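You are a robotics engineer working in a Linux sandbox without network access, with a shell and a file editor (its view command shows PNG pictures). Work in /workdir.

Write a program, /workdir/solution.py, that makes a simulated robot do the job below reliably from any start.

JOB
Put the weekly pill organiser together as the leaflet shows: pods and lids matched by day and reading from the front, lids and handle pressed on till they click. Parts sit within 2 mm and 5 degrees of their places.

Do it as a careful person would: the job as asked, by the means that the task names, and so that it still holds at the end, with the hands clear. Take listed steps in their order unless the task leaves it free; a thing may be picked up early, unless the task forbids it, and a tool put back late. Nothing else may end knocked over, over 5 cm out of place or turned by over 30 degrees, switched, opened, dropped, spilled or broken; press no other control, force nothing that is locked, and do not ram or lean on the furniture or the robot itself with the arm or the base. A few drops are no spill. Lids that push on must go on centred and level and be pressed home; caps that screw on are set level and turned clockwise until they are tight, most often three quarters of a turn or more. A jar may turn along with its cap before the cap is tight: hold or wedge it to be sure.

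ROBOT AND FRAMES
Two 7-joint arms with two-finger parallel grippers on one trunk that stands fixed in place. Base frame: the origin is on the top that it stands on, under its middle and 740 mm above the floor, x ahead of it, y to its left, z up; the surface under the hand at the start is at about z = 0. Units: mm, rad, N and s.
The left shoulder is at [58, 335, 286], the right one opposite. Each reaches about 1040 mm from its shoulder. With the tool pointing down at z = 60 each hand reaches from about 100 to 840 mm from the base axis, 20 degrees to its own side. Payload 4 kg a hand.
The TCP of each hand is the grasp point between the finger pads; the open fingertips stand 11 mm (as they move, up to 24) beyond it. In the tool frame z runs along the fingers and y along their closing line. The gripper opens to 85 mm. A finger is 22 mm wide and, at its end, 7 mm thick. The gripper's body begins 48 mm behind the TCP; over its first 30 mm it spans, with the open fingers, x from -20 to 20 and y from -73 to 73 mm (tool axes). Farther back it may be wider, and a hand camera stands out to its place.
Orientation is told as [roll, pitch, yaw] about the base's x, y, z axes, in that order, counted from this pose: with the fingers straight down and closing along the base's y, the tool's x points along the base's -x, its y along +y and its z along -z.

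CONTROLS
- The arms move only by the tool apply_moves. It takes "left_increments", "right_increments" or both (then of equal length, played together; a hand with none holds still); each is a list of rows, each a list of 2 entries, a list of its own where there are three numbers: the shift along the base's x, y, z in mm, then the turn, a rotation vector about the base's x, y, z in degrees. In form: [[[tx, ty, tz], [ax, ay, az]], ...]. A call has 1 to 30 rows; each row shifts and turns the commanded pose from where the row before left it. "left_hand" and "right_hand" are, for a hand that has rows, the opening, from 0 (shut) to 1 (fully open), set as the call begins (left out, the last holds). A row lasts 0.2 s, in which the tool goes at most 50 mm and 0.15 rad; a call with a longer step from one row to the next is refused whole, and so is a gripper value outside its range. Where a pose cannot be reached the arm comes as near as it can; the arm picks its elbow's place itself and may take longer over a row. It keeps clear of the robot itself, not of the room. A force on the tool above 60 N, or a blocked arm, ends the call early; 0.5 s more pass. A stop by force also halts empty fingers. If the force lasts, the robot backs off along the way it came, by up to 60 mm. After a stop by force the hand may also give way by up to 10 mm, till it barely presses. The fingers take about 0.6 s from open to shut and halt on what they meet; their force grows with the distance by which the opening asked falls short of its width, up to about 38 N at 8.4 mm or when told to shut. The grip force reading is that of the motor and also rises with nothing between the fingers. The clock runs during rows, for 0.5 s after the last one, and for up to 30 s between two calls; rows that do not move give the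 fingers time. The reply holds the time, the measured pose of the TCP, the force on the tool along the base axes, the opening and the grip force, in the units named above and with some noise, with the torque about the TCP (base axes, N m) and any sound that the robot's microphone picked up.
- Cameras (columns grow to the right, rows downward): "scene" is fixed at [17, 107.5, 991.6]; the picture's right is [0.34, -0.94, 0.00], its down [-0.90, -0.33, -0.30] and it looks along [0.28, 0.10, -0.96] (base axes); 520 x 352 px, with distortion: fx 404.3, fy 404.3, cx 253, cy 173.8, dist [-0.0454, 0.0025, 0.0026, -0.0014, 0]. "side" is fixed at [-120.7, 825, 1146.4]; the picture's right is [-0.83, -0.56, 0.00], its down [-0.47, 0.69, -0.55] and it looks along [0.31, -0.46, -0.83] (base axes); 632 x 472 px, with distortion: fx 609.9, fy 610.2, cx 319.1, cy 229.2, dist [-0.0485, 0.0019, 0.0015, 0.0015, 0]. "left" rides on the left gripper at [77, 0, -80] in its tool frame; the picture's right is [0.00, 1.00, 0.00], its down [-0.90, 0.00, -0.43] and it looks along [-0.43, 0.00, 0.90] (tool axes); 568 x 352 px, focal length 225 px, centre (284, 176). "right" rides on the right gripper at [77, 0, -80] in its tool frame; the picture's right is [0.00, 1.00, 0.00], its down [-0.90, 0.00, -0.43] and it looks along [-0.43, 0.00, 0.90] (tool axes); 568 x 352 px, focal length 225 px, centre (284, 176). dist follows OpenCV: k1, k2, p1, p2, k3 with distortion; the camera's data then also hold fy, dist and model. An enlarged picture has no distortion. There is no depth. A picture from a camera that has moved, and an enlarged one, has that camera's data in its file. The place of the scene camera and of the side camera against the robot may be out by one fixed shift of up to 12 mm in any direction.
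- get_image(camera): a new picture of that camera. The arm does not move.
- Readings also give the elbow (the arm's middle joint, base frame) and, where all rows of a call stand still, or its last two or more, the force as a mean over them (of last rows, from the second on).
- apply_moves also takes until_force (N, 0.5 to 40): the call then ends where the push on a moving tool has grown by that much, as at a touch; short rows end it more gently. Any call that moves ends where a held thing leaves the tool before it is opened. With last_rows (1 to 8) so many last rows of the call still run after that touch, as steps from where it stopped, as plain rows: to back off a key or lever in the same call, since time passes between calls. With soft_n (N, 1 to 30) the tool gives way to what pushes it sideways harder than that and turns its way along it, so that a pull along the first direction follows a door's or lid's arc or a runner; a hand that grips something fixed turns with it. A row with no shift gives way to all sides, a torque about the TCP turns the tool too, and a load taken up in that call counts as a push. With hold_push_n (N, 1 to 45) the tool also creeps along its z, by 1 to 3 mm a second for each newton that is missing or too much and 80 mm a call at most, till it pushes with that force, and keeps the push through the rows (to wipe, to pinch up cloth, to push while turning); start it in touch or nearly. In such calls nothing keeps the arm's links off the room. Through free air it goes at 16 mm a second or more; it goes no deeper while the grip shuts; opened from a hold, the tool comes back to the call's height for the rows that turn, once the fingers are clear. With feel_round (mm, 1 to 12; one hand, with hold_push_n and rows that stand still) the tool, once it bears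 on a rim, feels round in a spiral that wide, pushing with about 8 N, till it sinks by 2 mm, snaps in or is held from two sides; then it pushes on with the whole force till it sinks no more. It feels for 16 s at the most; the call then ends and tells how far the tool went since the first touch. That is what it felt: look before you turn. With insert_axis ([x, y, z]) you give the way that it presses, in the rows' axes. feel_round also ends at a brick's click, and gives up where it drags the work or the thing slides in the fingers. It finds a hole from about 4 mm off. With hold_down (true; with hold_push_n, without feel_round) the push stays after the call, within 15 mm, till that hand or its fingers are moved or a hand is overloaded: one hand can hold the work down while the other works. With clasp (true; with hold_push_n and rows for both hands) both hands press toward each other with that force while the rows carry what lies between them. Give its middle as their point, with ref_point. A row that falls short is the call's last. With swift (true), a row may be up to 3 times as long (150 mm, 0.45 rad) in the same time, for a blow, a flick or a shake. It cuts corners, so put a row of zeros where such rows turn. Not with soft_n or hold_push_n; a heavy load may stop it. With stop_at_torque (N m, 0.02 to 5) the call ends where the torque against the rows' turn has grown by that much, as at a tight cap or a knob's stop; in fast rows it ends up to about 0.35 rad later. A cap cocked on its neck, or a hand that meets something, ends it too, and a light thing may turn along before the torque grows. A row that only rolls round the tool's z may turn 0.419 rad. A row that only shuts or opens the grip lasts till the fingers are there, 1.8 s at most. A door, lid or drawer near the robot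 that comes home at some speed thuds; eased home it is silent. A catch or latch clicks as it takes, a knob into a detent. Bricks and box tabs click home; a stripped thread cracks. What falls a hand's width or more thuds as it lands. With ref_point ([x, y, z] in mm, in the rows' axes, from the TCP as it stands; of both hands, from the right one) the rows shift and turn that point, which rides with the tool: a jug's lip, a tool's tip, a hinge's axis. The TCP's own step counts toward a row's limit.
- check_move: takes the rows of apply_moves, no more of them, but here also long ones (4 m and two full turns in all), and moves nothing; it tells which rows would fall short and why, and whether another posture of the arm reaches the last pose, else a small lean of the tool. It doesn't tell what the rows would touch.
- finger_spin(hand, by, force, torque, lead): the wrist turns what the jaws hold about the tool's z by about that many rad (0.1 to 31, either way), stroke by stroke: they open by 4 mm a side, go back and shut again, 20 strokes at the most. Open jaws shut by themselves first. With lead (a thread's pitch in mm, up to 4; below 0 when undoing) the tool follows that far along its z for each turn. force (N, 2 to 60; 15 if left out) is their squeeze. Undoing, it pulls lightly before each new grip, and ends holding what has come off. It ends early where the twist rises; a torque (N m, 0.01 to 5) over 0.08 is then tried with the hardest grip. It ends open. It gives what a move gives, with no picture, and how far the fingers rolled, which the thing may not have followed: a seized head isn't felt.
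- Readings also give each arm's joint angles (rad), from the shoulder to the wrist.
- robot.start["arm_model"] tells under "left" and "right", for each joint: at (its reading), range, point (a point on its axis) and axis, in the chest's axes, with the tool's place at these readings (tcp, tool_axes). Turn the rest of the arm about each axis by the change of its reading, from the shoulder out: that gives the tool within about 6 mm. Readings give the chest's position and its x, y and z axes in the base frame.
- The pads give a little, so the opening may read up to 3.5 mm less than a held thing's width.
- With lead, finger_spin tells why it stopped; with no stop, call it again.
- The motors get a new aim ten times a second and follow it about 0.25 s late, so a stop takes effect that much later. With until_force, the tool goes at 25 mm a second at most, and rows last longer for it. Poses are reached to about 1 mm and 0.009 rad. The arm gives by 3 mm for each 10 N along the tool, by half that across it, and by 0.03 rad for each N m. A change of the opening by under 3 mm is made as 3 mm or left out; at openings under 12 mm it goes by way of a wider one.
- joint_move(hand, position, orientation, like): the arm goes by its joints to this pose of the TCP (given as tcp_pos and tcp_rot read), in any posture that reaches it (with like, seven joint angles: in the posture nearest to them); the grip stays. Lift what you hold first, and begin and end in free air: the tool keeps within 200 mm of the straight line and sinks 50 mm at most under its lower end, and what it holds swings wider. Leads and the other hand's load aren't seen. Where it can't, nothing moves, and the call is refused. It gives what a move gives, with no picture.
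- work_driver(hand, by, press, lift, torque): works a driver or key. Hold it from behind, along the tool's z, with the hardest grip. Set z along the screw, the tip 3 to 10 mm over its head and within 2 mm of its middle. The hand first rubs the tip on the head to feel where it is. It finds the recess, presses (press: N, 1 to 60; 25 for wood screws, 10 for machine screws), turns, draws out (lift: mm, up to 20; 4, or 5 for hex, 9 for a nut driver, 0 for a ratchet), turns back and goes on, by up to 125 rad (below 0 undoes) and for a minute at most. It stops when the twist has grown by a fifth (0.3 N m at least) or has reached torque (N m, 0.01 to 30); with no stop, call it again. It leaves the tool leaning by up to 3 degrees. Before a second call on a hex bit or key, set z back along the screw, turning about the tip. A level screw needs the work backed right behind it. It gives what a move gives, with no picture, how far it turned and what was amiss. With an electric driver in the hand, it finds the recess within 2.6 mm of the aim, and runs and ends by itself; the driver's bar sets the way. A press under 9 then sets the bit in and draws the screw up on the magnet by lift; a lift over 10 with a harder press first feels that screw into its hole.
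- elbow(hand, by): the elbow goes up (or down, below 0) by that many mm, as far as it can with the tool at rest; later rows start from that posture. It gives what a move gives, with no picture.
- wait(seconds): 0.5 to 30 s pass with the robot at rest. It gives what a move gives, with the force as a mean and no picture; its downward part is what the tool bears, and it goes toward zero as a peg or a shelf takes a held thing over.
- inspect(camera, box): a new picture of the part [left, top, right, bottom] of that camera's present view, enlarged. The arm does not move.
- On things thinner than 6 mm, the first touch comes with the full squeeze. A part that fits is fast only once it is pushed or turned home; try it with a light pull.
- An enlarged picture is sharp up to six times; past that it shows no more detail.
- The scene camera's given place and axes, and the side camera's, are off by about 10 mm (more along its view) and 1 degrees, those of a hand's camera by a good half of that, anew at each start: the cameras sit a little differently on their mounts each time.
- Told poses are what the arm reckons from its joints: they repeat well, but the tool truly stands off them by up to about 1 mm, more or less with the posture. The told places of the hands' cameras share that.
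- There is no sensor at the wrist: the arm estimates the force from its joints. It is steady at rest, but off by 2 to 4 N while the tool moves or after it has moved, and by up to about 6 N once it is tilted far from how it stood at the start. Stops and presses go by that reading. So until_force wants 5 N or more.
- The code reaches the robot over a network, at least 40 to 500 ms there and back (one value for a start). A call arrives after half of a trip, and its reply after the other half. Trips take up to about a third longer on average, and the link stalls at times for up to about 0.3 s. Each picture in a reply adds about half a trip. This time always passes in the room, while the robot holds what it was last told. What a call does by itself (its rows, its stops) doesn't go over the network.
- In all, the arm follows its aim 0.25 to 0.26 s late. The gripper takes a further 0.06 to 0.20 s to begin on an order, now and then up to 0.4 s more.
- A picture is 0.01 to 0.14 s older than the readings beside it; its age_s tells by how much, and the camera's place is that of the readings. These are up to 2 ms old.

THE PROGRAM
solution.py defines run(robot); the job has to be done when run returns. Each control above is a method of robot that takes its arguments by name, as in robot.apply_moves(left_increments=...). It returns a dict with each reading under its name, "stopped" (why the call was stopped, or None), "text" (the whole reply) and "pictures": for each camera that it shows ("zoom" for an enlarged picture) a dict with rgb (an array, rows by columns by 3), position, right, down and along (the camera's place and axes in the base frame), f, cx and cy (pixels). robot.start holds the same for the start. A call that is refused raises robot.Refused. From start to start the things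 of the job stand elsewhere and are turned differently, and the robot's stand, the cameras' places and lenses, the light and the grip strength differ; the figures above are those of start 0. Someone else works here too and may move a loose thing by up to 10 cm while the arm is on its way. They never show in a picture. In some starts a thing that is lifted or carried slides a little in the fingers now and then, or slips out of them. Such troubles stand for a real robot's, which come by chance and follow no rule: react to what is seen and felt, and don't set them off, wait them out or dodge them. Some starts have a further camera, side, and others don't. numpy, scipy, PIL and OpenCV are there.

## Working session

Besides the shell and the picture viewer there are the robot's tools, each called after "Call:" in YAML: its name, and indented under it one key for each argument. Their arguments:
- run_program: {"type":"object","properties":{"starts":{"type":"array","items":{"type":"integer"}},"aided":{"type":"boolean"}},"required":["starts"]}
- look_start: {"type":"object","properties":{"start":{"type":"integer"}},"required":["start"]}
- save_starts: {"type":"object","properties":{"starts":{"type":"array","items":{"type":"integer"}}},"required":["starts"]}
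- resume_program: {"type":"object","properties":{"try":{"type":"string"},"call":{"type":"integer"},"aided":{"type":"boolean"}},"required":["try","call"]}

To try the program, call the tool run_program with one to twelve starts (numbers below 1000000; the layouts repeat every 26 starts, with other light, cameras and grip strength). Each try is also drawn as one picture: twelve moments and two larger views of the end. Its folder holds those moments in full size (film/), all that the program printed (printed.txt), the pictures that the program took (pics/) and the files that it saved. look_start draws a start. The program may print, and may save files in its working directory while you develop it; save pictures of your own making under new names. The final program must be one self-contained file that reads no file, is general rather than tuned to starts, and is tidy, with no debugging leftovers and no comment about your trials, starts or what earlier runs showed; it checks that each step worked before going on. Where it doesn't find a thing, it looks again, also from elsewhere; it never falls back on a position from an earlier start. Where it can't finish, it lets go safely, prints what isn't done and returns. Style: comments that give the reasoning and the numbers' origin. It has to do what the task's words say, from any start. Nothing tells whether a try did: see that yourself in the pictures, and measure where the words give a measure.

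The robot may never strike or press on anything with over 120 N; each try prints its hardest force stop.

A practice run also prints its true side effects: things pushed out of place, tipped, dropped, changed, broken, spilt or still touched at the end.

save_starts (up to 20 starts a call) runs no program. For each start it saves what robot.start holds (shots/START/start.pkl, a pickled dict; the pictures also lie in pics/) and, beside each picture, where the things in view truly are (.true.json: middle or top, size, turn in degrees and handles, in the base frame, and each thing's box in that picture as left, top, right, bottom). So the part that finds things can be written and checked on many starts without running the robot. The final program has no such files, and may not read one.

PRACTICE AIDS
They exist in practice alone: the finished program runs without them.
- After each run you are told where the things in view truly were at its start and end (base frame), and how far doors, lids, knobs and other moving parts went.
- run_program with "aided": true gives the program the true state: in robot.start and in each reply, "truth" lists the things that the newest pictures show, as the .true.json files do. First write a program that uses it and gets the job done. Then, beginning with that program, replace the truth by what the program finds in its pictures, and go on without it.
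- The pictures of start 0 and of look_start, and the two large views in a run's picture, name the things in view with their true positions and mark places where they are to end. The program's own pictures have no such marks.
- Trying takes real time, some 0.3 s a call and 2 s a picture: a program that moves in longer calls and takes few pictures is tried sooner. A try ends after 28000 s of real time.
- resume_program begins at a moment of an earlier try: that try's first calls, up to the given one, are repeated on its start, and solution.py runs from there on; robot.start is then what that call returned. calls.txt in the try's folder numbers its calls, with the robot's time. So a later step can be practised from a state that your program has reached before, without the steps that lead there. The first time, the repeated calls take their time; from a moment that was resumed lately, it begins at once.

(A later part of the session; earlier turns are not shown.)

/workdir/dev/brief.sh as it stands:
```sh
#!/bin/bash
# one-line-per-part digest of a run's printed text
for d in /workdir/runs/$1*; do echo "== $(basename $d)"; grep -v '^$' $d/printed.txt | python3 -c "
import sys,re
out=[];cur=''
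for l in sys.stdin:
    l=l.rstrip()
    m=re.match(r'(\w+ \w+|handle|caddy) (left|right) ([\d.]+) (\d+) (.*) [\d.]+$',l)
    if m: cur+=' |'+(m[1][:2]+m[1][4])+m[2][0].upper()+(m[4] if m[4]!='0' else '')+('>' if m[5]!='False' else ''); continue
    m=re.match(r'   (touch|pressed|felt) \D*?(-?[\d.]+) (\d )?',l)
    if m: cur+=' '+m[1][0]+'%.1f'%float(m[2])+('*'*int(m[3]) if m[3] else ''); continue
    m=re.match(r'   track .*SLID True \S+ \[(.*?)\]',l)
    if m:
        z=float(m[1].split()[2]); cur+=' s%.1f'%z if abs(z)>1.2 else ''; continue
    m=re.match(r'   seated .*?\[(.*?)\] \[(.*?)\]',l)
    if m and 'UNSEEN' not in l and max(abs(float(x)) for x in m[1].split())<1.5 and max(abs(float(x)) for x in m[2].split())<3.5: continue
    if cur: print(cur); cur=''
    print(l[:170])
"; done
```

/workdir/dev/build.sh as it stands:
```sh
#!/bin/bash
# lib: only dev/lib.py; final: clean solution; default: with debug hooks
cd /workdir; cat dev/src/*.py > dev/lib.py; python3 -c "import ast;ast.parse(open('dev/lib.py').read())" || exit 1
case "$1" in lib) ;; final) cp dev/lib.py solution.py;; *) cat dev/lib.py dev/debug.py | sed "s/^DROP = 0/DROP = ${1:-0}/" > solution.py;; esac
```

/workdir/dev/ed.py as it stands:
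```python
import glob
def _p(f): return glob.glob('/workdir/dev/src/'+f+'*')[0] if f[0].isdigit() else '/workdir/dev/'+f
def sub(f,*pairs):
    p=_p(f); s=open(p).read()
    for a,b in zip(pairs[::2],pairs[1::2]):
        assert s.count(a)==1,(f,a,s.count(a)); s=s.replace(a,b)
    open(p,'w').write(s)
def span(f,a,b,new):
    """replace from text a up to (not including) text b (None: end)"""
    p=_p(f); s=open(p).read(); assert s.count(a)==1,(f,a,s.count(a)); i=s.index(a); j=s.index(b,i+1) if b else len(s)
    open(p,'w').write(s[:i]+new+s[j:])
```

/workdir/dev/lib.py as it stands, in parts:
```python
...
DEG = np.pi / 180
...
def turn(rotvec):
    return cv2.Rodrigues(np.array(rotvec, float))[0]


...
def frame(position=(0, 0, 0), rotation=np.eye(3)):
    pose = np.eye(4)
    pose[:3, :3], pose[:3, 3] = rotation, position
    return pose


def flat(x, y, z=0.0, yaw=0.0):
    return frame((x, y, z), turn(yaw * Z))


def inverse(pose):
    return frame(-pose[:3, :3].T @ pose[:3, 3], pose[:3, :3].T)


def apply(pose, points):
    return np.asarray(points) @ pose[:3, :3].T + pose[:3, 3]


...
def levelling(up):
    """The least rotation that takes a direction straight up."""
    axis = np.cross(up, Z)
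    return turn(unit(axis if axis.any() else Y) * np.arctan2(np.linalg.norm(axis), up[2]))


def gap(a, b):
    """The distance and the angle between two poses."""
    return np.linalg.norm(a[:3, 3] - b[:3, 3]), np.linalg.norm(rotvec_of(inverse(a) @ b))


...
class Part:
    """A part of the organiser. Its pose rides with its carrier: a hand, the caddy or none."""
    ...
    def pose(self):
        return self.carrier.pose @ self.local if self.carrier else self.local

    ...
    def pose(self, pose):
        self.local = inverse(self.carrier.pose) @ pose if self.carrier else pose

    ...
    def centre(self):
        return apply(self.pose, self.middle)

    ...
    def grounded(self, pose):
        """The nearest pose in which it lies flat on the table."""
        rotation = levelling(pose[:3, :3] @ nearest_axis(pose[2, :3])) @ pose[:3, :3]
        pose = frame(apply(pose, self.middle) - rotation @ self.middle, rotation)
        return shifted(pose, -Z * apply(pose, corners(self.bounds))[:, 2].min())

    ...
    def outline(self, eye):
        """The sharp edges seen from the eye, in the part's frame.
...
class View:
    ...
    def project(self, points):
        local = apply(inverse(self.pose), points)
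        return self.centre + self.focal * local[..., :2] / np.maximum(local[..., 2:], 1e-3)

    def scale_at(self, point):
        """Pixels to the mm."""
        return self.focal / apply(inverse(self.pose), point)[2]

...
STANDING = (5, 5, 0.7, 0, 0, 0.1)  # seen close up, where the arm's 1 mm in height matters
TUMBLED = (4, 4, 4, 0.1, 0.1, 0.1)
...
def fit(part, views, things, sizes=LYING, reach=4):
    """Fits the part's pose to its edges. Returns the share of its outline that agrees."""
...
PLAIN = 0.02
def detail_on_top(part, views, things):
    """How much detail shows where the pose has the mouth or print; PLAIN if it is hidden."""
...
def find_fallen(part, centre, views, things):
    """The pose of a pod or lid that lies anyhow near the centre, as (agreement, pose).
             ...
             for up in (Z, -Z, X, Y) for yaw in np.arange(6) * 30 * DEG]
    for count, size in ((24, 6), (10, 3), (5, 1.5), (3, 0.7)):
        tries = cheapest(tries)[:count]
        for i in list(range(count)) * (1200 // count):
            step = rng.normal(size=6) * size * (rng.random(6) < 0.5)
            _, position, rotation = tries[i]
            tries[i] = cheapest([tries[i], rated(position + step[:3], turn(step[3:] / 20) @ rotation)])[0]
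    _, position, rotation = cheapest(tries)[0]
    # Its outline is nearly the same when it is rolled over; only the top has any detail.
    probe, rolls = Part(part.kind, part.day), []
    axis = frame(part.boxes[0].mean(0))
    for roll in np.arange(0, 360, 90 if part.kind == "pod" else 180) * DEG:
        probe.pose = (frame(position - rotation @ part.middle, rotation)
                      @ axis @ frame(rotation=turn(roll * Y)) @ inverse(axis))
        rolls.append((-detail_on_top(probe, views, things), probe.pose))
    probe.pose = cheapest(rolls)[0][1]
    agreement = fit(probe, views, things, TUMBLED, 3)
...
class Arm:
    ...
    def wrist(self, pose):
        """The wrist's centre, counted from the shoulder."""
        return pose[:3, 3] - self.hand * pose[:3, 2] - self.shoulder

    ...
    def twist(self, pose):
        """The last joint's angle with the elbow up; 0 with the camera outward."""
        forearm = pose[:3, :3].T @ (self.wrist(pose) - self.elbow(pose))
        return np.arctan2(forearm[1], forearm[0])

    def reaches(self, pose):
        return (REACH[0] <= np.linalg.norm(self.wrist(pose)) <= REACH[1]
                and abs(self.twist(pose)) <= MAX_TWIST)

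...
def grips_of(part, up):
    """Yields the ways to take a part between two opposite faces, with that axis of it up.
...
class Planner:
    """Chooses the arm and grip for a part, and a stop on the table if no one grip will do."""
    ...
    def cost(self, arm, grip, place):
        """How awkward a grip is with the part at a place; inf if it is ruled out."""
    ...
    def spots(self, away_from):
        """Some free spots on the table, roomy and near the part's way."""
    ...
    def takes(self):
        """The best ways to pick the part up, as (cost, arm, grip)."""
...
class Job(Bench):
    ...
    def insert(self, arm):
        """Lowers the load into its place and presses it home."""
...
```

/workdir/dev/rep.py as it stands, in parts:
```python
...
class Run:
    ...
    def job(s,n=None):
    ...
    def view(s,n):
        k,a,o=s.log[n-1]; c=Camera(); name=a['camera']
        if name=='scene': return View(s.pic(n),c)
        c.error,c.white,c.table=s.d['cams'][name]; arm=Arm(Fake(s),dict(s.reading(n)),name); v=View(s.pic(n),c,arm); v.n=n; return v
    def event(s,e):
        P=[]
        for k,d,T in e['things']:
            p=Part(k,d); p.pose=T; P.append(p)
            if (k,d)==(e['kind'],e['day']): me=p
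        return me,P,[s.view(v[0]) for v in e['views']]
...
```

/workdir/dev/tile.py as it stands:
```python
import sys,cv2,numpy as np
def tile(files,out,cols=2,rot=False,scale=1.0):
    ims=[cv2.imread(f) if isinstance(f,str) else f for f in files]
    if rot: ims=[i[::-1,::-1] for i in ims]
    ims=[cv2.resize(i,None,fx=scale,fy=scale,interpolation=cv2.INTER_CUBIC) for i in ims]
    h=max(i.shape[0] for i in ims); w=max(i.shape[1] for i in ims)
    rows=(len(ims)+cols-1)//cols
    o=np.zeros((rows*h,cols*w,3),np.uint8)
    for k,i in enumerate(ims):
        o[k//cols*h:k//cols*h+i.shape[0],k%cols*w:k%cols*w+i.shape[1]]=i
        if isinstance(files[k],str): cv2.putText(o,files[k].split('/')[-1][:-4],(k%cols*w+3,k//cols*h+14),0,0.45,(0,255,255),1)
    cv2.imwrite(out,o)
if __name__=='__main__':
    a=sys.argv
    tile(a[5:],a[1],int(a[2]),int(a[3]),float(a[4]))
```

```bash
cd /workdir; dev/brief.sh 013
```

```text
== 013_start0
survey 77 154.8 missing []
 |MOpL12> |MOpR s1.3 t9.6 p-0.4 |TUpL> |TUpR s-1.8 t0.1 |WEpR12
WED pod: DROPPED for practice
   fallen 237 WED pod 0.75 [204. 260.  31.] up [ 0.78 -0.24  0.58] [([204.0, 259.0, 31.0], 53)]
WED pod: no grip on the WED pod is free
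Not finished: the WED pod could not be put in
END {'check_move': 71, 'apply_moves': 107, 'joint_move': 10, 'get_image': 34, 'elbow': 3, 'inspect': 14} cpu 38
== 013_start15
  ! 50 left hand out of reach, approached as far as the arm can: row 30 (row 30: the arm would meet the other arm; short by 32.0 mm and 0.0 rad)
Not finished: the left hand fell 121 mm short
END {'check_move': 18, 'apply_moves': 19, 'get_image': 13, 'joint_move': 3, 'elbow': 2} cpu 9
== 013_start4
survey 79 139.9 missing []
 |MOpR12> |MOpR t-0.1 |TUpL
TUE pod: DROPPED for practice
   fallen 166 TUE pod 0.47 [359. 247.  25.] up [0. 1. 0.] [([361.0, 245.0, 25.0], 90)]
   fallen 181 TUE pod 0.94 [361. 244.  25.] up [-0.  1.  0.] [([361.0, 245.0, 25.0], 90)]
 |TUpR500> |TUpR500> |TUpR500>
TUE pod: the TUE pod is no longer where it was
   fallen 278 TUE pod 0.93 [468. 150.  25.] up [ 0.  1. -0.] [([466.0, 150.0, 25.0], 90)]
 |TUpR500> s-1.2
   fallen 325 SUN pod 0.47 [373. 281.  16.] up [-1. -0.  0.] [([372.0, 284.0, 14.0], 0)]
   fallen 340 SUN pod 0.81 [374. 284.  14.] up [ 0. -0.  1.] [([372.0, 284.0, 14.0], 0)]
 |TUpR500> s-1.3 |TUpR500> |TUpR500> s-1.4 |TUpR500> |TUpR500> |TUpR500> |TUpR500>
Not finished: the TUE pod could not be put in
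END {'check_move': 189, 'apply_moves': 237, 'joint_move': 10, 'get_image': 49, 'elbow': 6, 'inspect': 35} cpu 83
== 013_start6
survey 87 166.5 missing []
 |MOpL35>
MON pod: DROPPED for practice
   fallen 137 MON pod 0.92 [225. 180.  14.] up [ 0. -0.  1.] [([226.0, 180.0, 14.0], 0)]
 |MOpR> |MOpR45 t0.1
  ! 184 right hand out of reach, approached as far as the arm can: row 1 (row 1: the arm would meet the other arm; short by 20.0 mm and 0.0 rad)
  ! 185 right hand out of reach, approached as far as the arm can: row 1 (row 1: the arm would meet the other arm; short by 20.0 mm and 0.0 rad)
 |TUpL>
TUE pod: DROPPED for practice
   fallen 241 TUE pod 0.31 [283. 221.  16.] up [ 1. -0.  0.] [([283.0, 223.0, 14.0], 0)]
   fallen 256 TUE pod 0.43 [284. 222.  16.] up [1. 0. 0.] [([283.0, 223.0, 14.0], 0)]
   fallen 272 TUE pod 0.97 [283. 224.  14.] up [-0.  0.  1.] [([283.0, 223.0, 14.0], 0)]
 |TUpR> |TUpR12 t0.2 |WEpR12
WED pod: DROPPED for practice
   fallen 358 WED pod 0.95 [153. 105.  30.] up [-0.32 -0.3   0.9 ] [([152.0, 106.0, 30.0], 26)]
 |WEpR12> |WEpR t0.5 |THpL12
THU pod: DROPPED for practice
   fallen 443 THU pod 0.43 [290.  81.  16.] up [-1.  0. -0.] [([289.0, 81.0, 14.0], 180)]
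   fallen 458 THU pod 0.32 [288.  81.  16.] up [ 1.  0. -0.] [([289.0, 81.0, 14.0], 180)]
   fallen 474 THU pod 0.37 [290.  80.  16.] up [-1. -0. -0.] [([289.0, 81.0, 14.0], 180)]
   fallen 498 THU pod 0.34 [290.  81.  16.] up [-1. -0. -0.] [([289.0, 81.0, 14.0], 180)]
THU pod: the THU pod is nowhere to be seen
Not finished: the THU pod could not be put in
END {'check_move': 173, 'apply_moves': 230, 'joint_move': 10, 'get_image': 73, 'elbow': 14, 'inspect': 52} cpu 98
```

```bash
cd /workdir; cat dev/show.py; python3 dev/show.py 013_start15 36 55; python3 dev/show.py 013_start6 172 190
```

```text
import sys; sys.path.insert(0,'/workdir/dev')
from rep import *
r=Run(sys.argv[1]); lo,hi=int(sys.argv[2]),int(sys.argv[3])
for i in range(lo-1,min(hi,len(r.log))):
    k,a,o=r.log[i]
    if o is None: print(i+1,k,'REFUSED'); continue
    if k in('apply_moves','elbow','joint_move'):
        n=a.get('hand') or [x for x in a if 'incre' in x][0].split('_')[0]
        rows=np.array(a.get(n+'_increments',[[[0]*3]*2]))
        print(i+1,k[:5],n[0],len(rows),rows.sum(0).ravel().round(1),{x:y for x,y in a.items() if 'incre' not in x},'->',o[n+'_tcp_pos'],o[n+'_tcp_rot'],'F',o[n+'_force'],'w',o[n+'_width'],[l[:110] for l in o['text'].split('\n') if not re.match('(left|right)[_ ]|chest|t:',l)])
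    elif k=='check_move': print(i+1,'check',o['text'][:130])
    else: print(i+1,k,a['camera'])
36 check every row is in reach
37 apply r 14 [  7.7 -53.3  50.   -0.   -0.  -90. ] {} -> [249.2, -282.0, 190.1] [0.002, -0.005, 0.527] F [-2.3, -1.1, -0.6] w 85.2 []
38 get_image right
39 get_image scene
40 check every row is in reach
41 apply r 16 [-134.9 -354.1  140.     0.    -0.    70. ] {} -> [114.3, -636.0, 329.5] [-0.002, -0.005, 1.743] F [0.8, -0.8, 1.1] w 85.2 []
42 joint r 1 [0 0 0 0 0 0] {'hand': 'right', 'position': [114.3, -636.0, 329.5], 'orientation': [-0.002, -0.005, 1.743], 'like': [-1.401, 0, 0, 1.798, 0, 1.358, 0.002]} -> [114.1, -636.0, 330.1] [-0.002, -0.005, 1.743] F [-0.8, -1.4, 0.4] w 85.2 []
43 check every row is in reach
44 apply l 30 [  80.8 -825.4    9.5   -0.4   -0.2  -30.3] {} -> [193.1, -189.9, 339.7] [0.002, -0.002, -2.274] F [-0.9, -1.4, -1.0] w 85.2 []
45 apply l 8 [  14.5 -105.2 -150.    -0.    -0.    10.3] {} -> [208.3, -295.0, 189.2] [0.002, -0.004, -2.093] F [-2.1, 1.3, 0.4] w 85.2 []
46 elbow l 1 [0 0 0 0 0 0] {'hand': 'left', 'by': 81.51822745169613} -> [207.9, -295.1, 189.9] [0.004, -0.005, -2.093] F [-1.1, 0.7, 0.1] w 85.2 []
47 get_image left
48 check left hand would fall short: row 20 (row 20: the arm would meet the other arm; short by 145.0 mm and 0.0 rad; another posture of th
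49 check every row is in reach
50 apply l 30 [ -32.5   45.3   38.4    0.4   -0.3 -120.1] {} -> [174.6, -244.9, 260.0] [0.002, 0.0, 2.094] F [-0.8, -0.1, -0.9] w 85.2 []
51 check every row is in reach
52 apply l 30 [-47.6 688.9  54.8   0.1  -0.  123.6] {} -> [127.7, 444.9, 314.3] [0.005, 0.0, -2.032] F [-1.4, -0.4, 1.2] w 85.2 []
53 apply l 6 [-13.2 191.4  15.2   0.   -0.   16.5] {} -> [114.9, 636.4, 329.3] [0.005, 0.002, -1.749] F [-2.0, -0.1, -1.0] w 85.2 []
54 elbow l 1 [0 0 0 0 0 0] {'hand': 'left', 'by': 140.4603459614683} -> [115.3, 636.0, 329.5] [-0.002, 0.002, -1.743] F [0.0, 0.1, -0.1] w 85.2 []
55 joint l 1 [0 0 0 0 0 0] {'hand': 'left', 'position': [115.3, 636.0, 329.5], 'orientation': [-0.002, 0.002, -1.743], 'like': [-1.264, 0, 0, 1.752, 0, 1.361, -0.162]} -> [115.4, 636.4, 329.6] [0.0, -0.002, -1.745] F [0.1, 1.6, 0.9] w 85.2 []
172 apply r 7 [ -0.   0. -20.  -0.  -0.  -0.] {'until_force': 7} -> [254.8, 157.8, 37.7] [-0.004, -0.784, 1.579] F [1.2, 1.2, -0.7] w 60.0 []
173 apply r 1 [0. 0. 0. 0. 0. 0.] {'right_hand': 0.0} -> [254.9, 157.8, 38.1] [-0.004, -0.784, 1.579] F [1.2, 1.2, -0.4] w 50.0 []
174 apply r 3 [ 0.  0. 40.  0.  0.  0.] {} -> [255.2, 157.5, 78.7] [-0.004, -0.784, 1.579] F [1.6, 1.3, 0.9] w 50.0 []
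175 check every row is in reach
176 apply r 30 [-106.5 -142.4    4.5  -88.8   -3.4  161.6] {} -> [147.9, 15.7, 84.4] [-0.004, -0.786, -1.578] F [-2.9, 0.2, -1.4] w 50.0 []
177 elbow r 1 [0 0 0 0 0 0] {'hand': 'right', 'by': 84.10488947995174} -> [147.8, 15.5, 84.4] [0.0, -0.785, -1.58] F [-3.2, 0.9, -1.3] w 50.0 []
178 get_image right
179 inspect right
180 apply r 5 [  0.2   1.3 -19.3  -0.5   0.    0.1] {} -> [147.8, 16.9, 64.8] [0.005, -0.794, -1.585] F [-3.5, 0.5, -2.2] w 50.0 []
181 apply r 9 [  0.   0. -25.   0.   0.  -0.] {'until_force': 7} -> [147.8, 17.2, 43.2] [0.003, -0.792, -1.583] F [-2.6, 0.1, -0.4] w 50.0 ['stopped in row 9 (right hand): the force on the tool changed by as much as was asked; the commanded pose now l']
182 apply r 2 [ 0.   0.  -3.1  0.   0.  -0. ] {'until_force': 7} -> [147.8, 17.3, 43.2] [0.003, -0.792, -1.583] F [-2.4, 0.2, -0.6] w 50.0 ['stopped in row 2 (right hand): the force on the tool changed by as much as was asked; the commanded pose now l']
183 apply r 1 [0. 0. 0. 0. 0. 0.] {'right_hand': 0.7058823529411765} -> [147.8, 17.3, 43.2] [0.005, -0.792, -1.583] F [-2.4, 0.3, -1.6] w 60.0 []
184 apply r 2 [ 0.2 28.5 28.1  0.   0.   0. ] {} -> [148.0, 30.7, 57.2] [0.003, -0.792, -1.583] F [-2.4, -0.9, -3.4] w 60.0 []
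185 apply r 2 [ 0.2 14.6 14.1 -0.1  0.1  0.2] {} -> [148.0, 30.7, 57.4] [0.005, -0.792, -1.583] F [-2.4, -0.8, -3.4] w 60.0 []
186 check right hand would fall short: row 1 (row 1: the arm would meet the other arm; short by 21.0 mm and 0.0 rad; another posture of the 
187 check every row is in reach
188 apply r 15 [ 69.4  17.8 112.6  45.2 -21.9 -53.7] {} -> [217.9, 48.3, 169.9] [-0.002, 0.0, -2.616] F [-1.3, -0.8, -1.0] w 60.0 []
189 get_image right
190 inspect right
```

View /workdir/runs/013_start15/film.png

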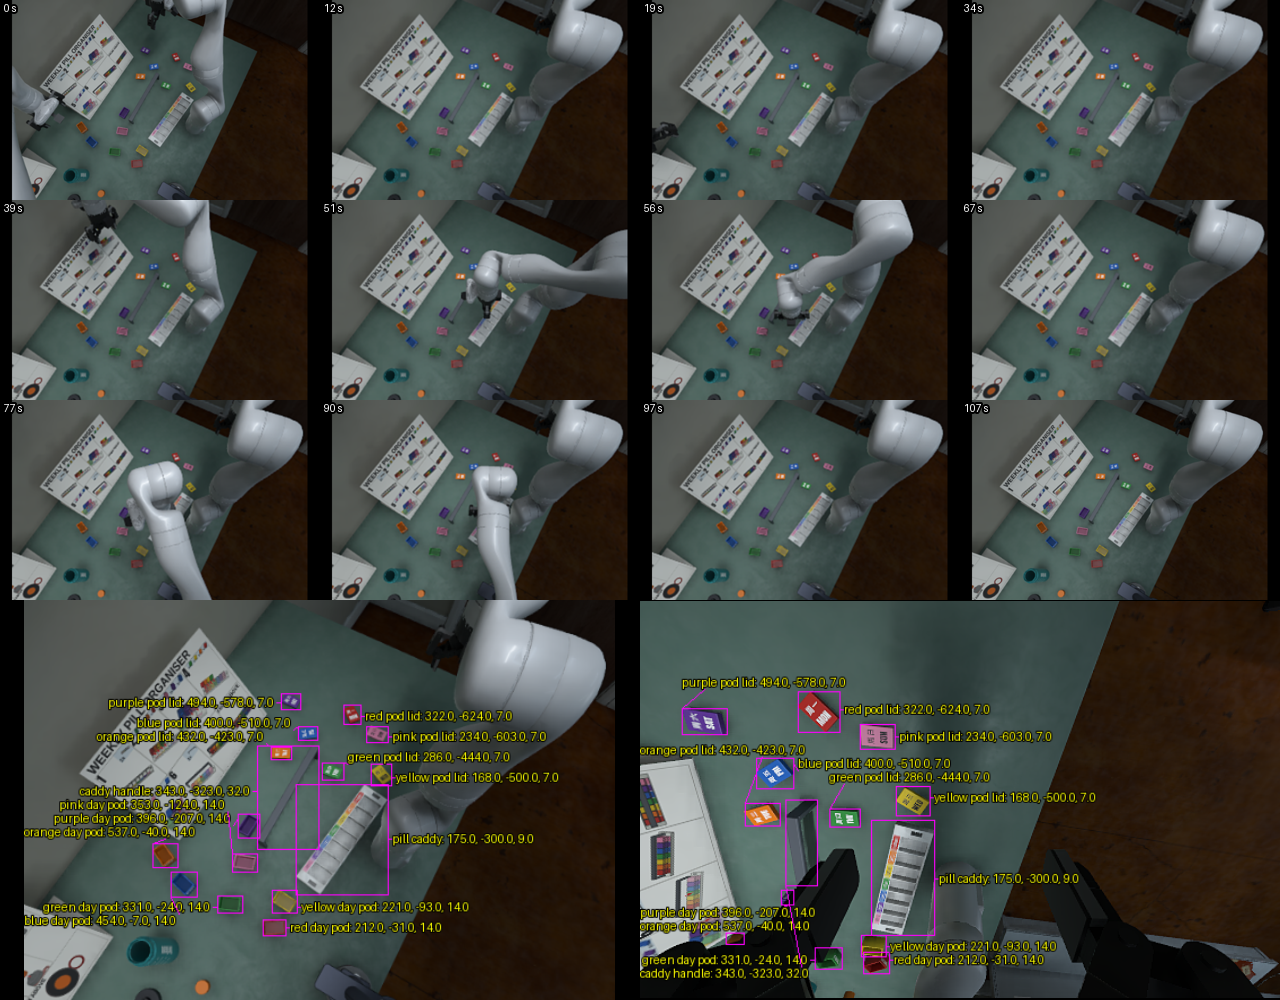

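```bash
cd /workdir/dev; cat vis.py | head -60; cat > ffshow.py <<'EOF'
import sys; sys.path.insert(0,'/workdir/dev')
from rep import *
def cases(names):
    for nm in names:
        name,_,ns=nm.partition(':'); r=Run(name)
        for c in r.d['ff']:
            if ns and str(c['views'][-1]) not in ns.split(','): continue
            P=[]
            for k,d,T in c['things']:
                p=Part(k,d); p.pose=T; P.append(p)
            yield name,c,Part(c['kind'],c['day']),[r.view(n) for n in c['views']],P
def tile(v,part,S=230):
    c=v.project(part.centre); h=48*v.scale_at(part.centre); k=S/(2*h)
    M=np.array([[k,0,S/2-k*c[0]],[0,k,S/2-k*c[1]]])
    im=cv2.warpAffine(np.clip(v.rgb*1.4,0,255).astype(np.uint8)[:,:,::-1],M,(S,S))
    for q in v.project(apply(part.pose,part.outline(v.eye)[0][::2])): cv2.circle(im,tuple((M@np.r_[q,1]).round().astype(int)),1,(255,255,255),-1)
    return im
def sheet(rows,S=230):
    rows=[np.hstack(r+[np.zeros((S,S,3),np.uint8)]*(4-len(r))) for r in rows]
    if len(rows)>4:
        rows+= [rows[0]*0]*(len(rows)%2); rows=[np.hstack(rows[i:i+2]) for i in range(0,len(rows),2)]
    cv2.imwrite('/workdir/dev/a.png',np.vstack(rows))
if __name__=='__main__':
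    rows=[]
    for name,c,part,V,P in cases(sys.argv[1:]):
        part.pose=c['pose']; rows.append([tile(v,part) for v in V])
    sheet(rows)
EOF
python3 ffshow.py 013_start0 013_start4:166,181,325 013_start6:241,358,443,458
```

```text
import pickle,sys,time
sys.path.insert(0,'/workdir/dev')
from lib import *
from tile import tile
np.set_printoptions(precision=2,suppress=True,linewidth=170)
C='red orange yellow green blue purple pink'.split()
class FakeArm:
    def __init__(s,n): s.name=n; s.camera=Camera()
def load(s,calib=True):
    log,tr=pickle.load(open(f'/workdir/runs/007_start{s}/survey.pkl','rb'))
    arms={n:FakeArm(n) for n in('left','right')}; V=[]
    for p in log:
        a=arms[p['cam']]; a.pose=p['tool']; a.opening=p['opening']; v=View(p,a.camera,a); v.arm=a; v.tag=p['tag']; V.append(v)
    if calib:
        cal=pickle.load(open('/workdir/dev/cal.pkl','rb'))
        for a in arms.values(): a.camera.error,a.camera.white=cal[s,a.name]
    return arms,V,tr
def tname(p): return {'caddy':'pill caddy','handle':'caddy handle'}.get(p.kind) or C[p.day]+(' day pod' if p.kind=='pod' else ' pod lid')
def tpose(tr,p): t=tr[tname(p)]; return flat(*t['centre'][:2],0,t['yaw']*DEG)
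def err(tr,p,pose=None):
    pose=p.pose if pose is None else pose; T=tpose(tr,p)
    return np.r_[(pose-T)[:2,3],wrap(2*(yaw_of(pose)-yaw_of(T)))/2/DEG]
def draw(v,parts,k=2,reach=1,things=None):
    im=cv2.resize(v.picture['rgb'][:,:,::-1],None,fx=k,fy=k,interpolation=cv2.INTER_CUBIC)
    for p in parts:
        e=Edges(p,v,things or parts,reach)
        for u,w,f in zip(v.project(apply(p.pose,e.points)),e.pixels,e.found):
            cv2.circle(im,tuple(np.round((u+.5)*k-.5).astype(int).tolist()),1,(255,255,0) if f else (0,0,255),-1)
            if f: im[int(round((w[1]+.5)*k-.5))%im.shape[0],int(round((w[0]+.5)*k-.5))%im.shape[1]]=(255,0,255)
    return im
```

View /workdir/dev/a.png

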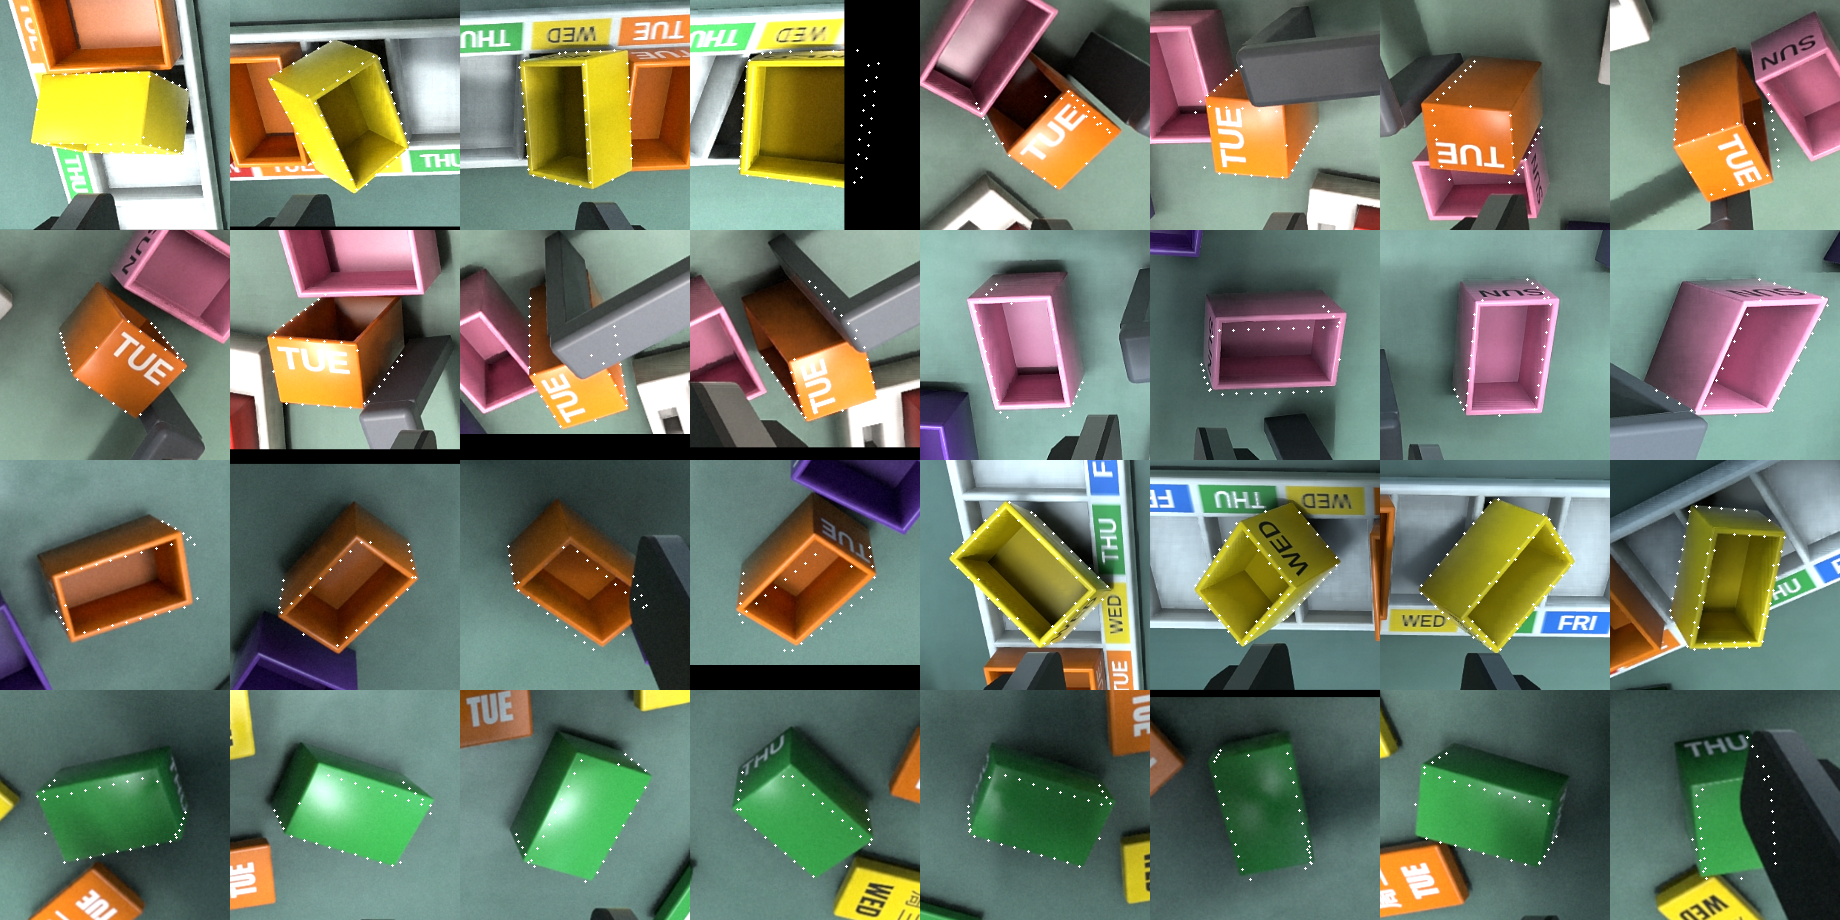

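```bash
cd /workdir/dev; cat > /tmp/e.py <<'EOF'
from ed import *
span('30','''    # Its outline is nearly the same when it is rolled over''',None,'''    # Rolled over, it has nearly or just the same outline; only its top has any detail.
    probe, places = Part(part.kind, part.day), []
    axis = frame(part.boxes[0].mean(0))
    for roll in np.arange(0, 360, 90 if part.kind == "pod" else 180) * DEG:
        probe.pose = (frame(position - rotation @ part.middle, rotation)
                      @ axis @ frame(rotation=turn(roll * Y)) @ inverse(axis))
        fit(probe, views, things, TUMBLED)
        distance, angle = gap(probe.pose, probe.grounded(probe.pose))
        if on_table := distance < 7 and angle < 10 * DEG:  # nothing to rest on is so low
            probe.pose = probe.grounded(probe.pose)
        agreement = fit(probe, views, things, STANDING if on_table else TUMBLED, 3)
        detail = detail_on_top(probe, views, things)
        if VERBOSE: print('     ', round(agreement, 2), round(detail, 4), probe.centre.round(), probe.pose[2, :3].round(2))
        places.append((agreement + 0.1 * np.clip(np.log2(detail / PLAIN), -1, 1), probe.pose))
    return max(places, key=lambda place: place[0])

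VERBOSE = 0

''')
EOF
PYTHONPATH=. python3 /tmp/e.py; ./build.sh lib; cat > fftest.py <<'EOF'
from ffshow import *
lib.VERBOSE=1
rows=[]
for name,c,part,V,P in cases(sys.argv[1:]):
    t=time.time(); print(name,c['views'][-1],part.name,[(x['centre'],x['tilt']) for x in c['truth']])
    a,part.pose=find_fallen(part,c['centre'],V,P); print('  ->',round(a,2),part.centre.round(),part.pose[2,:3].round(2),round(time.time()-t,1))
    rows.append([tile(v,part) for v in V])
sheet(rows)
EOF
python3 fftest.py 013_start0 013_start4 013_start6
```

```text
013_start0 237 WED pod [([204.0, 259.0, 31.0], 53)]
      0.76 0.0444 [204. 260.  31.] [ 0.78 -0.24  0.58]
      0.4 0.0154 [204. 260.  32.] [-0.51 -0.24  0.83]
      0.76 0.0206 [204. 260.  31.] [-0.78 -0.24 -0.58]
      0.46 0.0208 [203. 260.  32.] [ 0.53 -0.21 -0.82]
  -> 0.86 [204. 260.  31.] [ 0.78 -0.24  0.58] 3.7
013_start4 166 TUE pod [([361.0, 245.0, 25.0], 90)]
      0.95 0.0105 [361. 245.  25.] [ 0.  1. -0.]
      0.48 0.02 [359. 247.  25.] [0. 1. 0.]
      0.95 0.02 [361. 245.  25.] [-0.  1.  0.]
      0.48 0.0104 [359. 247.  25.] [-0.  1. -0.]
  -> 0.95 [361. 245.  25.] [-0.  1.  0.] 3.8
013_start4 181 TUE pod [([361.0, 245.0, 25.0], 90)]
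      0.94 0.02 [361. 244.  25.] [ 0.  1. -0.]
      0.6 0.0179 [361. 244.  25.] [0. 1. 0.]
      0.94 0.02 [361. 244.  25.] [-0.  1.  0.]
      0.6 0.02 [361. 244.  25.] [-0.  1. -0.]
  -> 0.94 [361. 244.  25.] [-0.  1.  0.] 4.3
013_start4 278 TUE pod [([466.0, 150.0, 25.0], 90)]
      0.94 0.02 [468. 150.  25.] [ 0.  1. -0.]
      0.5 0.02 [468. 150.  27.] [-0.  1.  0.]
      0.94 0.0111 [468. 150.  25.] [-0.  1.  0.]
      0.5 0.0215 [468. 150.  27.] [-0.  1. -0.]
  -> 0.94 [468. 150.  25.] [ 0.  1. -0.] 4.0
013_start4 325 SUN pod [([372.0, 284.0, 14.0], 0)]
      0.95 0.021 [374. 283.  14.] [-0. -0. -1.]
      0.5 0.0183 [373. 283.  14.] [ 1. -0. -0.]
      0.97 0.0387 [374. 283.  14.] [ 0. -0.  1.]
      0.5 0.0542 [373. 283.  14.] [-1. -0.  0.]
  -> 1.06 [374. 283.  14.] [ 0. -0.  1.] 4.6
013_start4 340 SUN pod [([372.0, 284.0, 14.0], 0)]
      0.96 0.0462 [374. 284.  15.] [ 0. -0.  1.]
      0.6 0.02 [374. 285.  13.] [-1. -0.  0.]
      0.96 0.021 [374. 284.  15.] [-0. -0. -1.]
      0.6 0.0481 [374. 285.  13.] [ 1. -0. -0.]
  -> 1.06 [374. 284.  15.] [ 0. -0.  1.] 4.0
013_start6 137 MON pod [([226.0, 180.0, 14.0], 0)]
      0.94 0.0542 [225. 180.  14.] [ 0. -0.  1.]
      0.45 0.0242 [226. 181.  14.] [-1. -0.  0.]
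      0.9 0.021 [225. 180.  14.] [-0. -0. -1.]
      0.45 0.0502 [226. 181.  14.] [ 1. -0. -0.]
  -> 1.04 [225. 180.  14.] [ 0. -0.  1.] 3.6
013_start6 241 TUE pod [([283.0, 223.0, 14.0], 0)]
      0.95 0.021 [283. 223.  15.] [ 0. -0. -1.]
      0.62 0.0215 [285. 222.  13.] [ 1. -0.  0.]
      0.96 0.0493 [283. 223.  15.] [-0. -0.  1.]
      0.62 0.052 [285. 222.  13.] [-1. -0. -0.]
  -> 1.06 [283. 223.  15.] [-0. -0.  1.] 3.7
013_start6 256 TUE pod [([283.0, 223.0, 14.0], 0)]
      0.97 0.0446 [283. 223.  15.] [-0.  0.  1.]
      0.63 0.02 [284. 222.  13.] [-1.  0. -0.]
      0.96 0.021 [283. 223.  15.] [ 0.  0. -1.]
      0.63 0.0242 [284. 222.  13.] [1. 0. 0.]
  -> 1.07 [283. 223.  15.] [-0.  0.  1.] 3.6
013_start6 272 TUE pod [([283.0, 223.0, 14.0], 0)]
      0.96 0.0523 [283. 223.  14.] [-0.  0.  1.]
      0.57 0.02 [282. 224.  13.] [-1.  0.  0.]
      0.96 0.021 [283. 223.  14.] [-0.  0. -1.]
      0.57 0.0494 [282. 224.  13.] [ 1. -0. -0.]
  -> 1.06 [283. 223.  14.] [-0.  0.  1.] 4.1
013_start6 358 WED pod [([152.0, 106.0, 30.0], 26)]
      0.93 0.0209 [153. 105.  30.] [ 0.32 -0.3  -0.9 ]
      0.56 0.0217 [154. 104.  30.] [ 0.87 -0.3   0.4 ]
      0.95 0.0475 [153. 105.  30.] [-0.32 -0.3   0.9 ]
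      0.56 0.0204 [154. 104.  30.] [-0.87 -0.3  -0.4 ]
  -> 1.05 [153. 105.  30.] [-0.32 -0.3   0.9 ] 3.6
013_start6 443 THU pod [([289.0, 81.0, 14.0], 180)]
      0.68 0.0142 [289.  81.  15.] [-0.  0.  1.]
      0.43 0.0697 [290.  81.  16.] [-1.  0. -0.]
      0.96 0.021 [289.  81.  15.] [ 0.  0. -1.]
      0.43 0.02 [290.  81.  16.] [1. 0. 0.]
  -> 0.96 [289.  81.  15.] [ 0.  0. -1.] 3.8
013_start6 458 THU pod [([289.0, 81.0, 14.0], 180)]
      0.93 0.021 [289.  81.  15.] [-0.  0. -1.]
      0.59 0.0152 [289.  79.  13.] [ 1.  0. -0.]
      0.66 0.0172 [289.  81.  15.] [0. 0. 1.]
      0.59 0.02 [289.  79.  13.] [-1.  0.  0.]
  -> 0.94 [289.  81.  15.] [-0.  0. -1.] 3.7
013_start6 474 THU pod [([289.0, 81.0, 14.0], 180)]
      0.97 0.021 [289.  81.  14.] [ 0. -0. -1.]
      0.42 0.0349 [290.  80.  15.] [ 1. -0. -0.]
      0.67 0.0119 [289.  81.  14.] [-0. -0.  1.]
      0.42 0.0551 [290.  80.  15.] [-1. -0.  0.]
  -> 0.97 [289.  81.  14.] [ 0. -0. -1.] 3.7
013_start6 498 THU pod [([289.0, 81.0, 14.0], 180)]
      0.67 0.0145 [289.  81.  14.] [-0. -0.  1.]
      0.34 0.0834 [289.  80.  16.] [-1. -0. -0.]
      0.96 0.021 [289.  81.  14.] [ 0. -0. -1.]
      0.34 0.0489 [289.  80.  16.] [ 1. -0. -0.]
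  -> 0.97 [289.  81.  14.] [ 0. -0. -1.] 3.6
```

```bash
cd /workdir/dev; cat > /tmp/q3.py <<'EOF'
import sys; sys.path.insert(0,'/workdir/dev')
from rep import *
import collections
D=collections.defaultdict(list)
for nm in ['011_start8']+[f'012_start{s}' for s in (1,3,10,14,18,21)]+['013_start0','013_start4','013_start6']:
    r=Run(nm)
    for e in r.ev:
        if e['day'] is not None and e['sizes']==STANDING and e['ok'] and r.log[e['views'][0][0]-1][0]=='inspect':
            me,P,V=r.event(e); me.pose=e['after']; D[me.kind,me.day].append(round(float(detail_on_top(me,V,P)),3))
for k in sorted(D): print(k,sorted(D[k]))
r=Run('013_start4')
j=r.job(500); j.engage=lambda a:None; part=j.parts[1]; print(part.pose)
for g in grips_of(part,part.up):
    if g.cost==0:
        tool=part.pose@g.tool
        print([(round(Planner(j,part).cost(a,g,part.pose),1), a.reaches(tool), np.linalg.norm(a.wrist(tool)).round(), round(a.twist(tool)/DEG)) for a in j.arms])
EOF
python3 /tmp/q3.py; python3 show.py 013_start4 480 526 | cut -c1-230
```

```text
('lid', 0) [0.069, 0.088, 0.091, 0.092, 0.095, 0.112, 0.124, 0.125]
('lid', 1) [0.087, 0.091, 0.102, 0.12, 0.123, 0.127]
('lid', 2) [0.104, 0.104, 0.106, 0.111, 0.114, 0.117]
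('lid', 3) [0.077, 0.096, 0.105, 0.108, 0.108, 0.113, 0.117, 0.132]
('lid', 4) [0.092, 0.113, 0.114, 0.114, 0.124, 0.125]
('lid', 5) [0.103, 0.106, 0.11, 0.119, 0.125, 0.127]
('lid', 6) [0.102, 0.106, 0.106, 0.108, 0.111, 0.114]
('pod', 0) [0.029, 0.033, 0.036, 0.037, 0.037, 0.038, 0.038, 0.043, 0.043, 0.047, 0.047, 0.049, 0.05, 0.05, 0.051, 0.055]
('pod', 1) [0.028, 0.028, 0.028, 0.03, 0.031, 0.033, 0.035, 0.041, 0.046, 0.048, 0.05, 0.05, 0.057]
('pod', 2) [0.032, 0.033, 0.034, 0.034, 0.04, 0.04, 0.043, 0.044, 0.049, 0.049, 0.051]
('pod', 3) [0.038, 0.038, 0.044, 0.047, 0.048, 0.051, 0.052, 0.054]
('pod', 4) [0.033, 0.033, 0.036, 0.039, 0.042, 0.045, 0.053, 0.062]
('pod', 5) [0.033, 0.034, 0.04, 0.049, 0.051, 0.053, 0.062]
('pod', 6) [0.031, 0.033, 0.036, 0.037, 0.046, 0.05, 0.051]
[[ -0.5    0.    -0.87 359.04]
 [ -0.87   0.     0.5  135.72]
 [  0.     1.     0.    65.5 ]
 [  0.     0.     0.     1.  ]]
[(inf, np.False_, np.float64(113.0), -175), (np.float64(7.6), np.True_, np.float64(595.0), -134)]
[(inf, np.False_, np.float64(113.0), 5), (np.float64(0.3), np.True_, np.float64(595.0), 46)]
480 check every row is in reach
481 check every row is in reach
482 apply l 1 [0. 0. 0. 0. 0. 0.] {} -> [114.8, 635.2, 329.9] [-0.003, 0.003, -1.749] F [0.6, -0.1, 1.9] w 70.0 []
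483 check every row is in reach
484 apply r 1 [0. 0. 0. 0. 0. 0.] {'right_hand': 0.4470588235294118} -> [365.2, -383.7, 329.9] [0.002, 0.0, 2.963] F [1.2, 2.6, 2.0] w 37.6 []
485 check every row is in reach
486 apply r 16 [ -17.   525.6 -228.7    0.1    0.1   70.2] {} -> [348.4, 141.3, 101.5] [-0.005, -0.002, -2.1] F [-0.3, 1.4, 0.1] w 37.6 []
487 get_image right
488 apply r 2 [-0.3  0.4  0.   0.  -0.  -0.2] {} -> [348.7, 141.0, 102.1] [-0.005, 0.002, -2.102] F [0.1, 1.8, -0.6] w 37.6 []
489 apply r 14 [ -0.8   1.3 -40.9  -0.2  -0.2   0.2] {'until_force': 7} -> [346.8, 142.5, 60.9] [0.0, -0.006, -2.102] F [0.7, 1.2, 4.8] w 37.6 []
490 apply r 1 [0. 0. 0. 0. 0. 0.] {'right_hand': 0.0} -> [346.9, 142.7, 61.9] [0.0, -0.006, -2.102] F [-0.5, 3.0, 4.2] w 27.6 []
491 apply r 3 [ 0.  0. 40.  0.  0.  0.] {} -> [346.9, 142.6, 101.7] [0.0, -0.006, -2.102] F [-0.1, 3.1, 2.3] w 27.6 []
492 check every row is in reach
493 apply r 2 [-0.2 -0.5  0.7  0.   0.   0.3] {} -> [346.9, 142.7, 102.4] [0.0, -0.005, -2.093] F [-0.3, 1.8, 2.2] w 27.6 []
494 inspect right
495 apply r 4 [  0.   -0.5 -25.6   0.1  -0.1  -0.2] {} -> [347.2, 140.9, 76.1] [0.0, -0.005, -2.093] F [0.7, 0.5, 3.4] w 27.6 []
496 apply r 6 [ -0.3   1.3 -16.3   0.1  -0.1  -0.2] {'until_force': 7} -> [346.9, 142.9, 62.0] [0.007, 0.002, -2.102] F [0.0, 1.3, 4.8] w 27.6 []
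497 apply r 1 [0. 0. 0. 0. 0. 0.] {'right_hand': 0.4423529411764706} -> [346.6, 142.7, 60.1] [0.007, 0.0, -2.102] F [1.8, 2.6, 2.0] w 37.6 []
498 apply r 2 [ 0.1  0.1 40.   0.   0.   0. ] {} -> [347.2, 143.2, 100.2] [0.002, 0.003, -2.102] F [1.0, 1.2, 2.2] w 37.6 []
499 check every row is in reach
500 check every row is in reach
501 check every row is in reach
502 check every row is in reach
503 check every row is in reach
504 apply r 16 [  18.4 -526.1  230.2    0.1   -0.1  -69.9] {} -> [364.9, -384.4, 329.8] [0.0, 0.0, 2.962] F [0.1, 1.7, 2.2] w 37.6 []
505 check every row is in reach
506 check every row is in reach
507 apply l 1 [0. 0. 0. 0. 0. 0.] {} -> [114.8, 635.3, 329.9] [-0.003, 0.003, -1.749] F [0.6, -0.2, 1.9] w 70.0 []
508 check every row is in reach
509 apply r 1 [0. 0. 0. 0. 0. 0.] {'right_hand': 0.4470588235294118} -> [364.5, -383.8, 329.9] [0.002, 0.002, 2.964] F [0.3, 2.0, 2.2] w 37.6 []
510 check every row is in reach
511 apply r 16 [ -17.2  526.6 -228.8    0.     0.    69.7] {} -> [348.8, 143.5, 100.9] [0.001, 0.007, -2.103] F [0.6, 0.8, 1.7] w 37.6 []
512 get_image right
513 apply r 2 [-0.2 -0.1  0.  -0.   0.  -0.3] {} -> [348.5, 142.9, 100.2] [0.002, 0.007, -2.112] F [0.4, 1.8, 2.2] w 37.6 []
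514 apply r 14 [  0.   0. -40.   0.  -0.   0.] {'until_force': 7} -> [348.1, 142.8, 60.3] [0.002, 0.005, -2.112] F [-0.8, 1.8, 1.7] w 37.6 []
515 apply r 1 [0. 0. 0. 0. 0. 0.] {'right_hand': 0.0} -> [348.1, 142.7, 60.2] [0.002, 0.005, -2.112] F [-0.6, 1.8, 1.8] w 28.0 []
516 apply r 3 [ 0.  0. 40.  0.  0.  0.] {} -> [348.4, 142.3, 100.1] [0.002, 0.005, -2.112] F [2.4, 2.1, 0.6] w 28.0 []
517 apply r 2 [-0.4  0.3  1.1 -0.2  0.2  0.4] {} -> [347.4, 143.0, 101.0] [-0.004, 0.0, -2.103] F [-0.6, 0.4, 2.3] w 28.0 []
518 check every row is in reach
519 apply r 2 [-0.  -0.5 -1.   0.   0.   0.6] {} -> [347.6, 142.1, 99.7] [-0.005, 0.0, -2.095] F [0.9, 2.6, 2.5] w 28.0 []
520 inspect right
521 apply r 4 [ -0.7   0.5 -25.1  -0.    0.   -0.4] {} -> [347.5, 143.2, 74.5] [-0.005, 0.0, -2.095] F [0.1, 0.4, 2.0] w 28.0 []
522 apply r 6 [  0.   0. -17.   0.  -0.   0.] {'until_force': 7} -> [347.6, 143.2, 60.0] [-0.004, 0.002, -2.095] F [-1.0, -0.4, 6.6] w 28.0 []
523 apply r 1 [0. 0. 0. 0. 0. 0.] {'right_hand': 0.4470588235294118} -> [347.4, 143.4, 57.8] [-0.004, 0.002, -2.095] F [0.9, -0.1, 2.3] w 37.6 []
524 apply r 2 [ 0.  0. 40.  0.  0.  0.] {} -> [347.7, 143.6, 98.3] [-0.004, 0.002, -2.095] F [1.6, 2.0, 2.2] w 37.6 []
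525 check every row is in reach
526 apply r 16 [  18.1 -526.4  231.9    0.    -0.   -69.6] {} -> [365.2, -383.3, 330.1] [-0.004, 0.0, 2.967] F [1.5, 1.7, 2.6] w 37.6 []
```

```bash
cd /workdir/dev; cat > /tmp/q3.py <<'EOF'
import sys; sys.path.insert(0,'/workdir/dev')
from rep import *
r=Run('013_start4')
j=r.job(498); j.engage=lambda a:None; part=j.parts[1]; part.pose=part.grounded(part.pose); print(part.centre)
j.active=j.arms[1]
pl=Planner(j,part)
for c,a,g in pl.takes: print(round(c,1),a.name,g[1:])
for spot in pl.spots(None):
  print(spot)
  for c,a,g in pl.takes[:3]:
    print([round(float(pl.cost(a,g,part.grounded(flat(*spot,yaw)@frame(rotation=levelling(g.up)))),0) ) if pl.cost(a,g,part.grounded(flat(*spot,yaw)@frame(rotation=levelling(g.up))))<1e9 else None for yaw in np.arange(12)*30*DEG] if 0 else np.round([pl.cost(a,g,part.grounded(flat(*spot,yaw)@frame(rotation=levelling(g.up)))) for yaw in np.arange(12)*30*DEG]))
EOF
python3 /tmp/q3.py
```

```text
[346.9 142.7  25. ]
16.6 right (np.float64(32.0), 0, array([-0.,  0.,  1.]))
250.0 right (np.float64(28.0), np.float64(500.0), array([-0.,  1., -0.]))
251.4 right (np.float64(32.0), np.float64(500.0), array([-0.,  1., -0.]))
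251.6 right (np.float64(32.0), np.float64(500.0), array([-0.,  1., -0.]))
253.0 left (np.float64(32.0), np.float64(500.0), array([-0.,  1., -0.]))
[360. 135.  12.]
[inf inf inf inf inf inf inf inf inf inf inf inf]
[ 5. 53. inf inf inf inf  0.  0.  0.  0.  0.  2.]
[inf inf inf inf inf inf inf inf  1.  0.  0. 10.]
[345.  75.  12.]
[inf inf inf inf inf inf inf inf inf inf inf inf]
[ 6. 14. inf 18. 11.  1.  0.  0.  0.  0.  0.  2.]
[ 0.  0.  2.  6. 14. inf 10.  4.  1.  0.  0.  0.]
[345.  15.  12.]
[inf inf inf inf inf inf inf inf inf inf inf inf]
[ 7. 16. inf  9.  3.  1.  0.  0.  0.  0.  1.  2.]
[ 0.  1.  2.  7. 15. inf  9.  4.  1.  0.  0.  0.]
[465. 180.  12.]
[inf inf inf inf inf inf inf inf inf inf inf inf]
[ 6. 15. inf 16.  7. inf inf inf  0.  0.  0.  2.]
[ 0.  1.  2.  7. 15. inf 10.  4. 14. 12. 11.  0.]
[465. 120.  12.]
[inf inf inf inf inf inf inf inf inf inf inf inf]
[ 7. 16. 22. 15.  7. inf inf inf 11. inf inf  3.]
[ 0.  1.  3.  7. 16. inf  9.  8. 14. 12. 13.  7.]
[150.  90.  12.]
[inf inf inf inf inf inf inf inf inf inf inf inf]
[ 3.  7. 17. 18.  8.  3.  1.  0.  0.  0.  6.  3.]
[ 0.  0.  1.  3.  7. 16. inf  9.  3.  1.  0.  0.]
[345. -45.  12.]
[inf inf inf inf inf inf inf inf inf inf inf inf]
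[ 8. 18. 16.  7.  3.  1.  0.  0.  0.  0.  1.  3.]
[ 0.  1.  3.  8. 17. 17.  8.  3.  1.  0.  0.  0.]
[465.  60.  12.]
[inf inf inf inf inf inf inf inf inf inf inf inf]
[ 8. 18. 20. 14.  6. inf inf inf inf inf inf 16.]
[15.  1.  3.  8. 18. 17. 12. inf inf 34. 13. inf]
```

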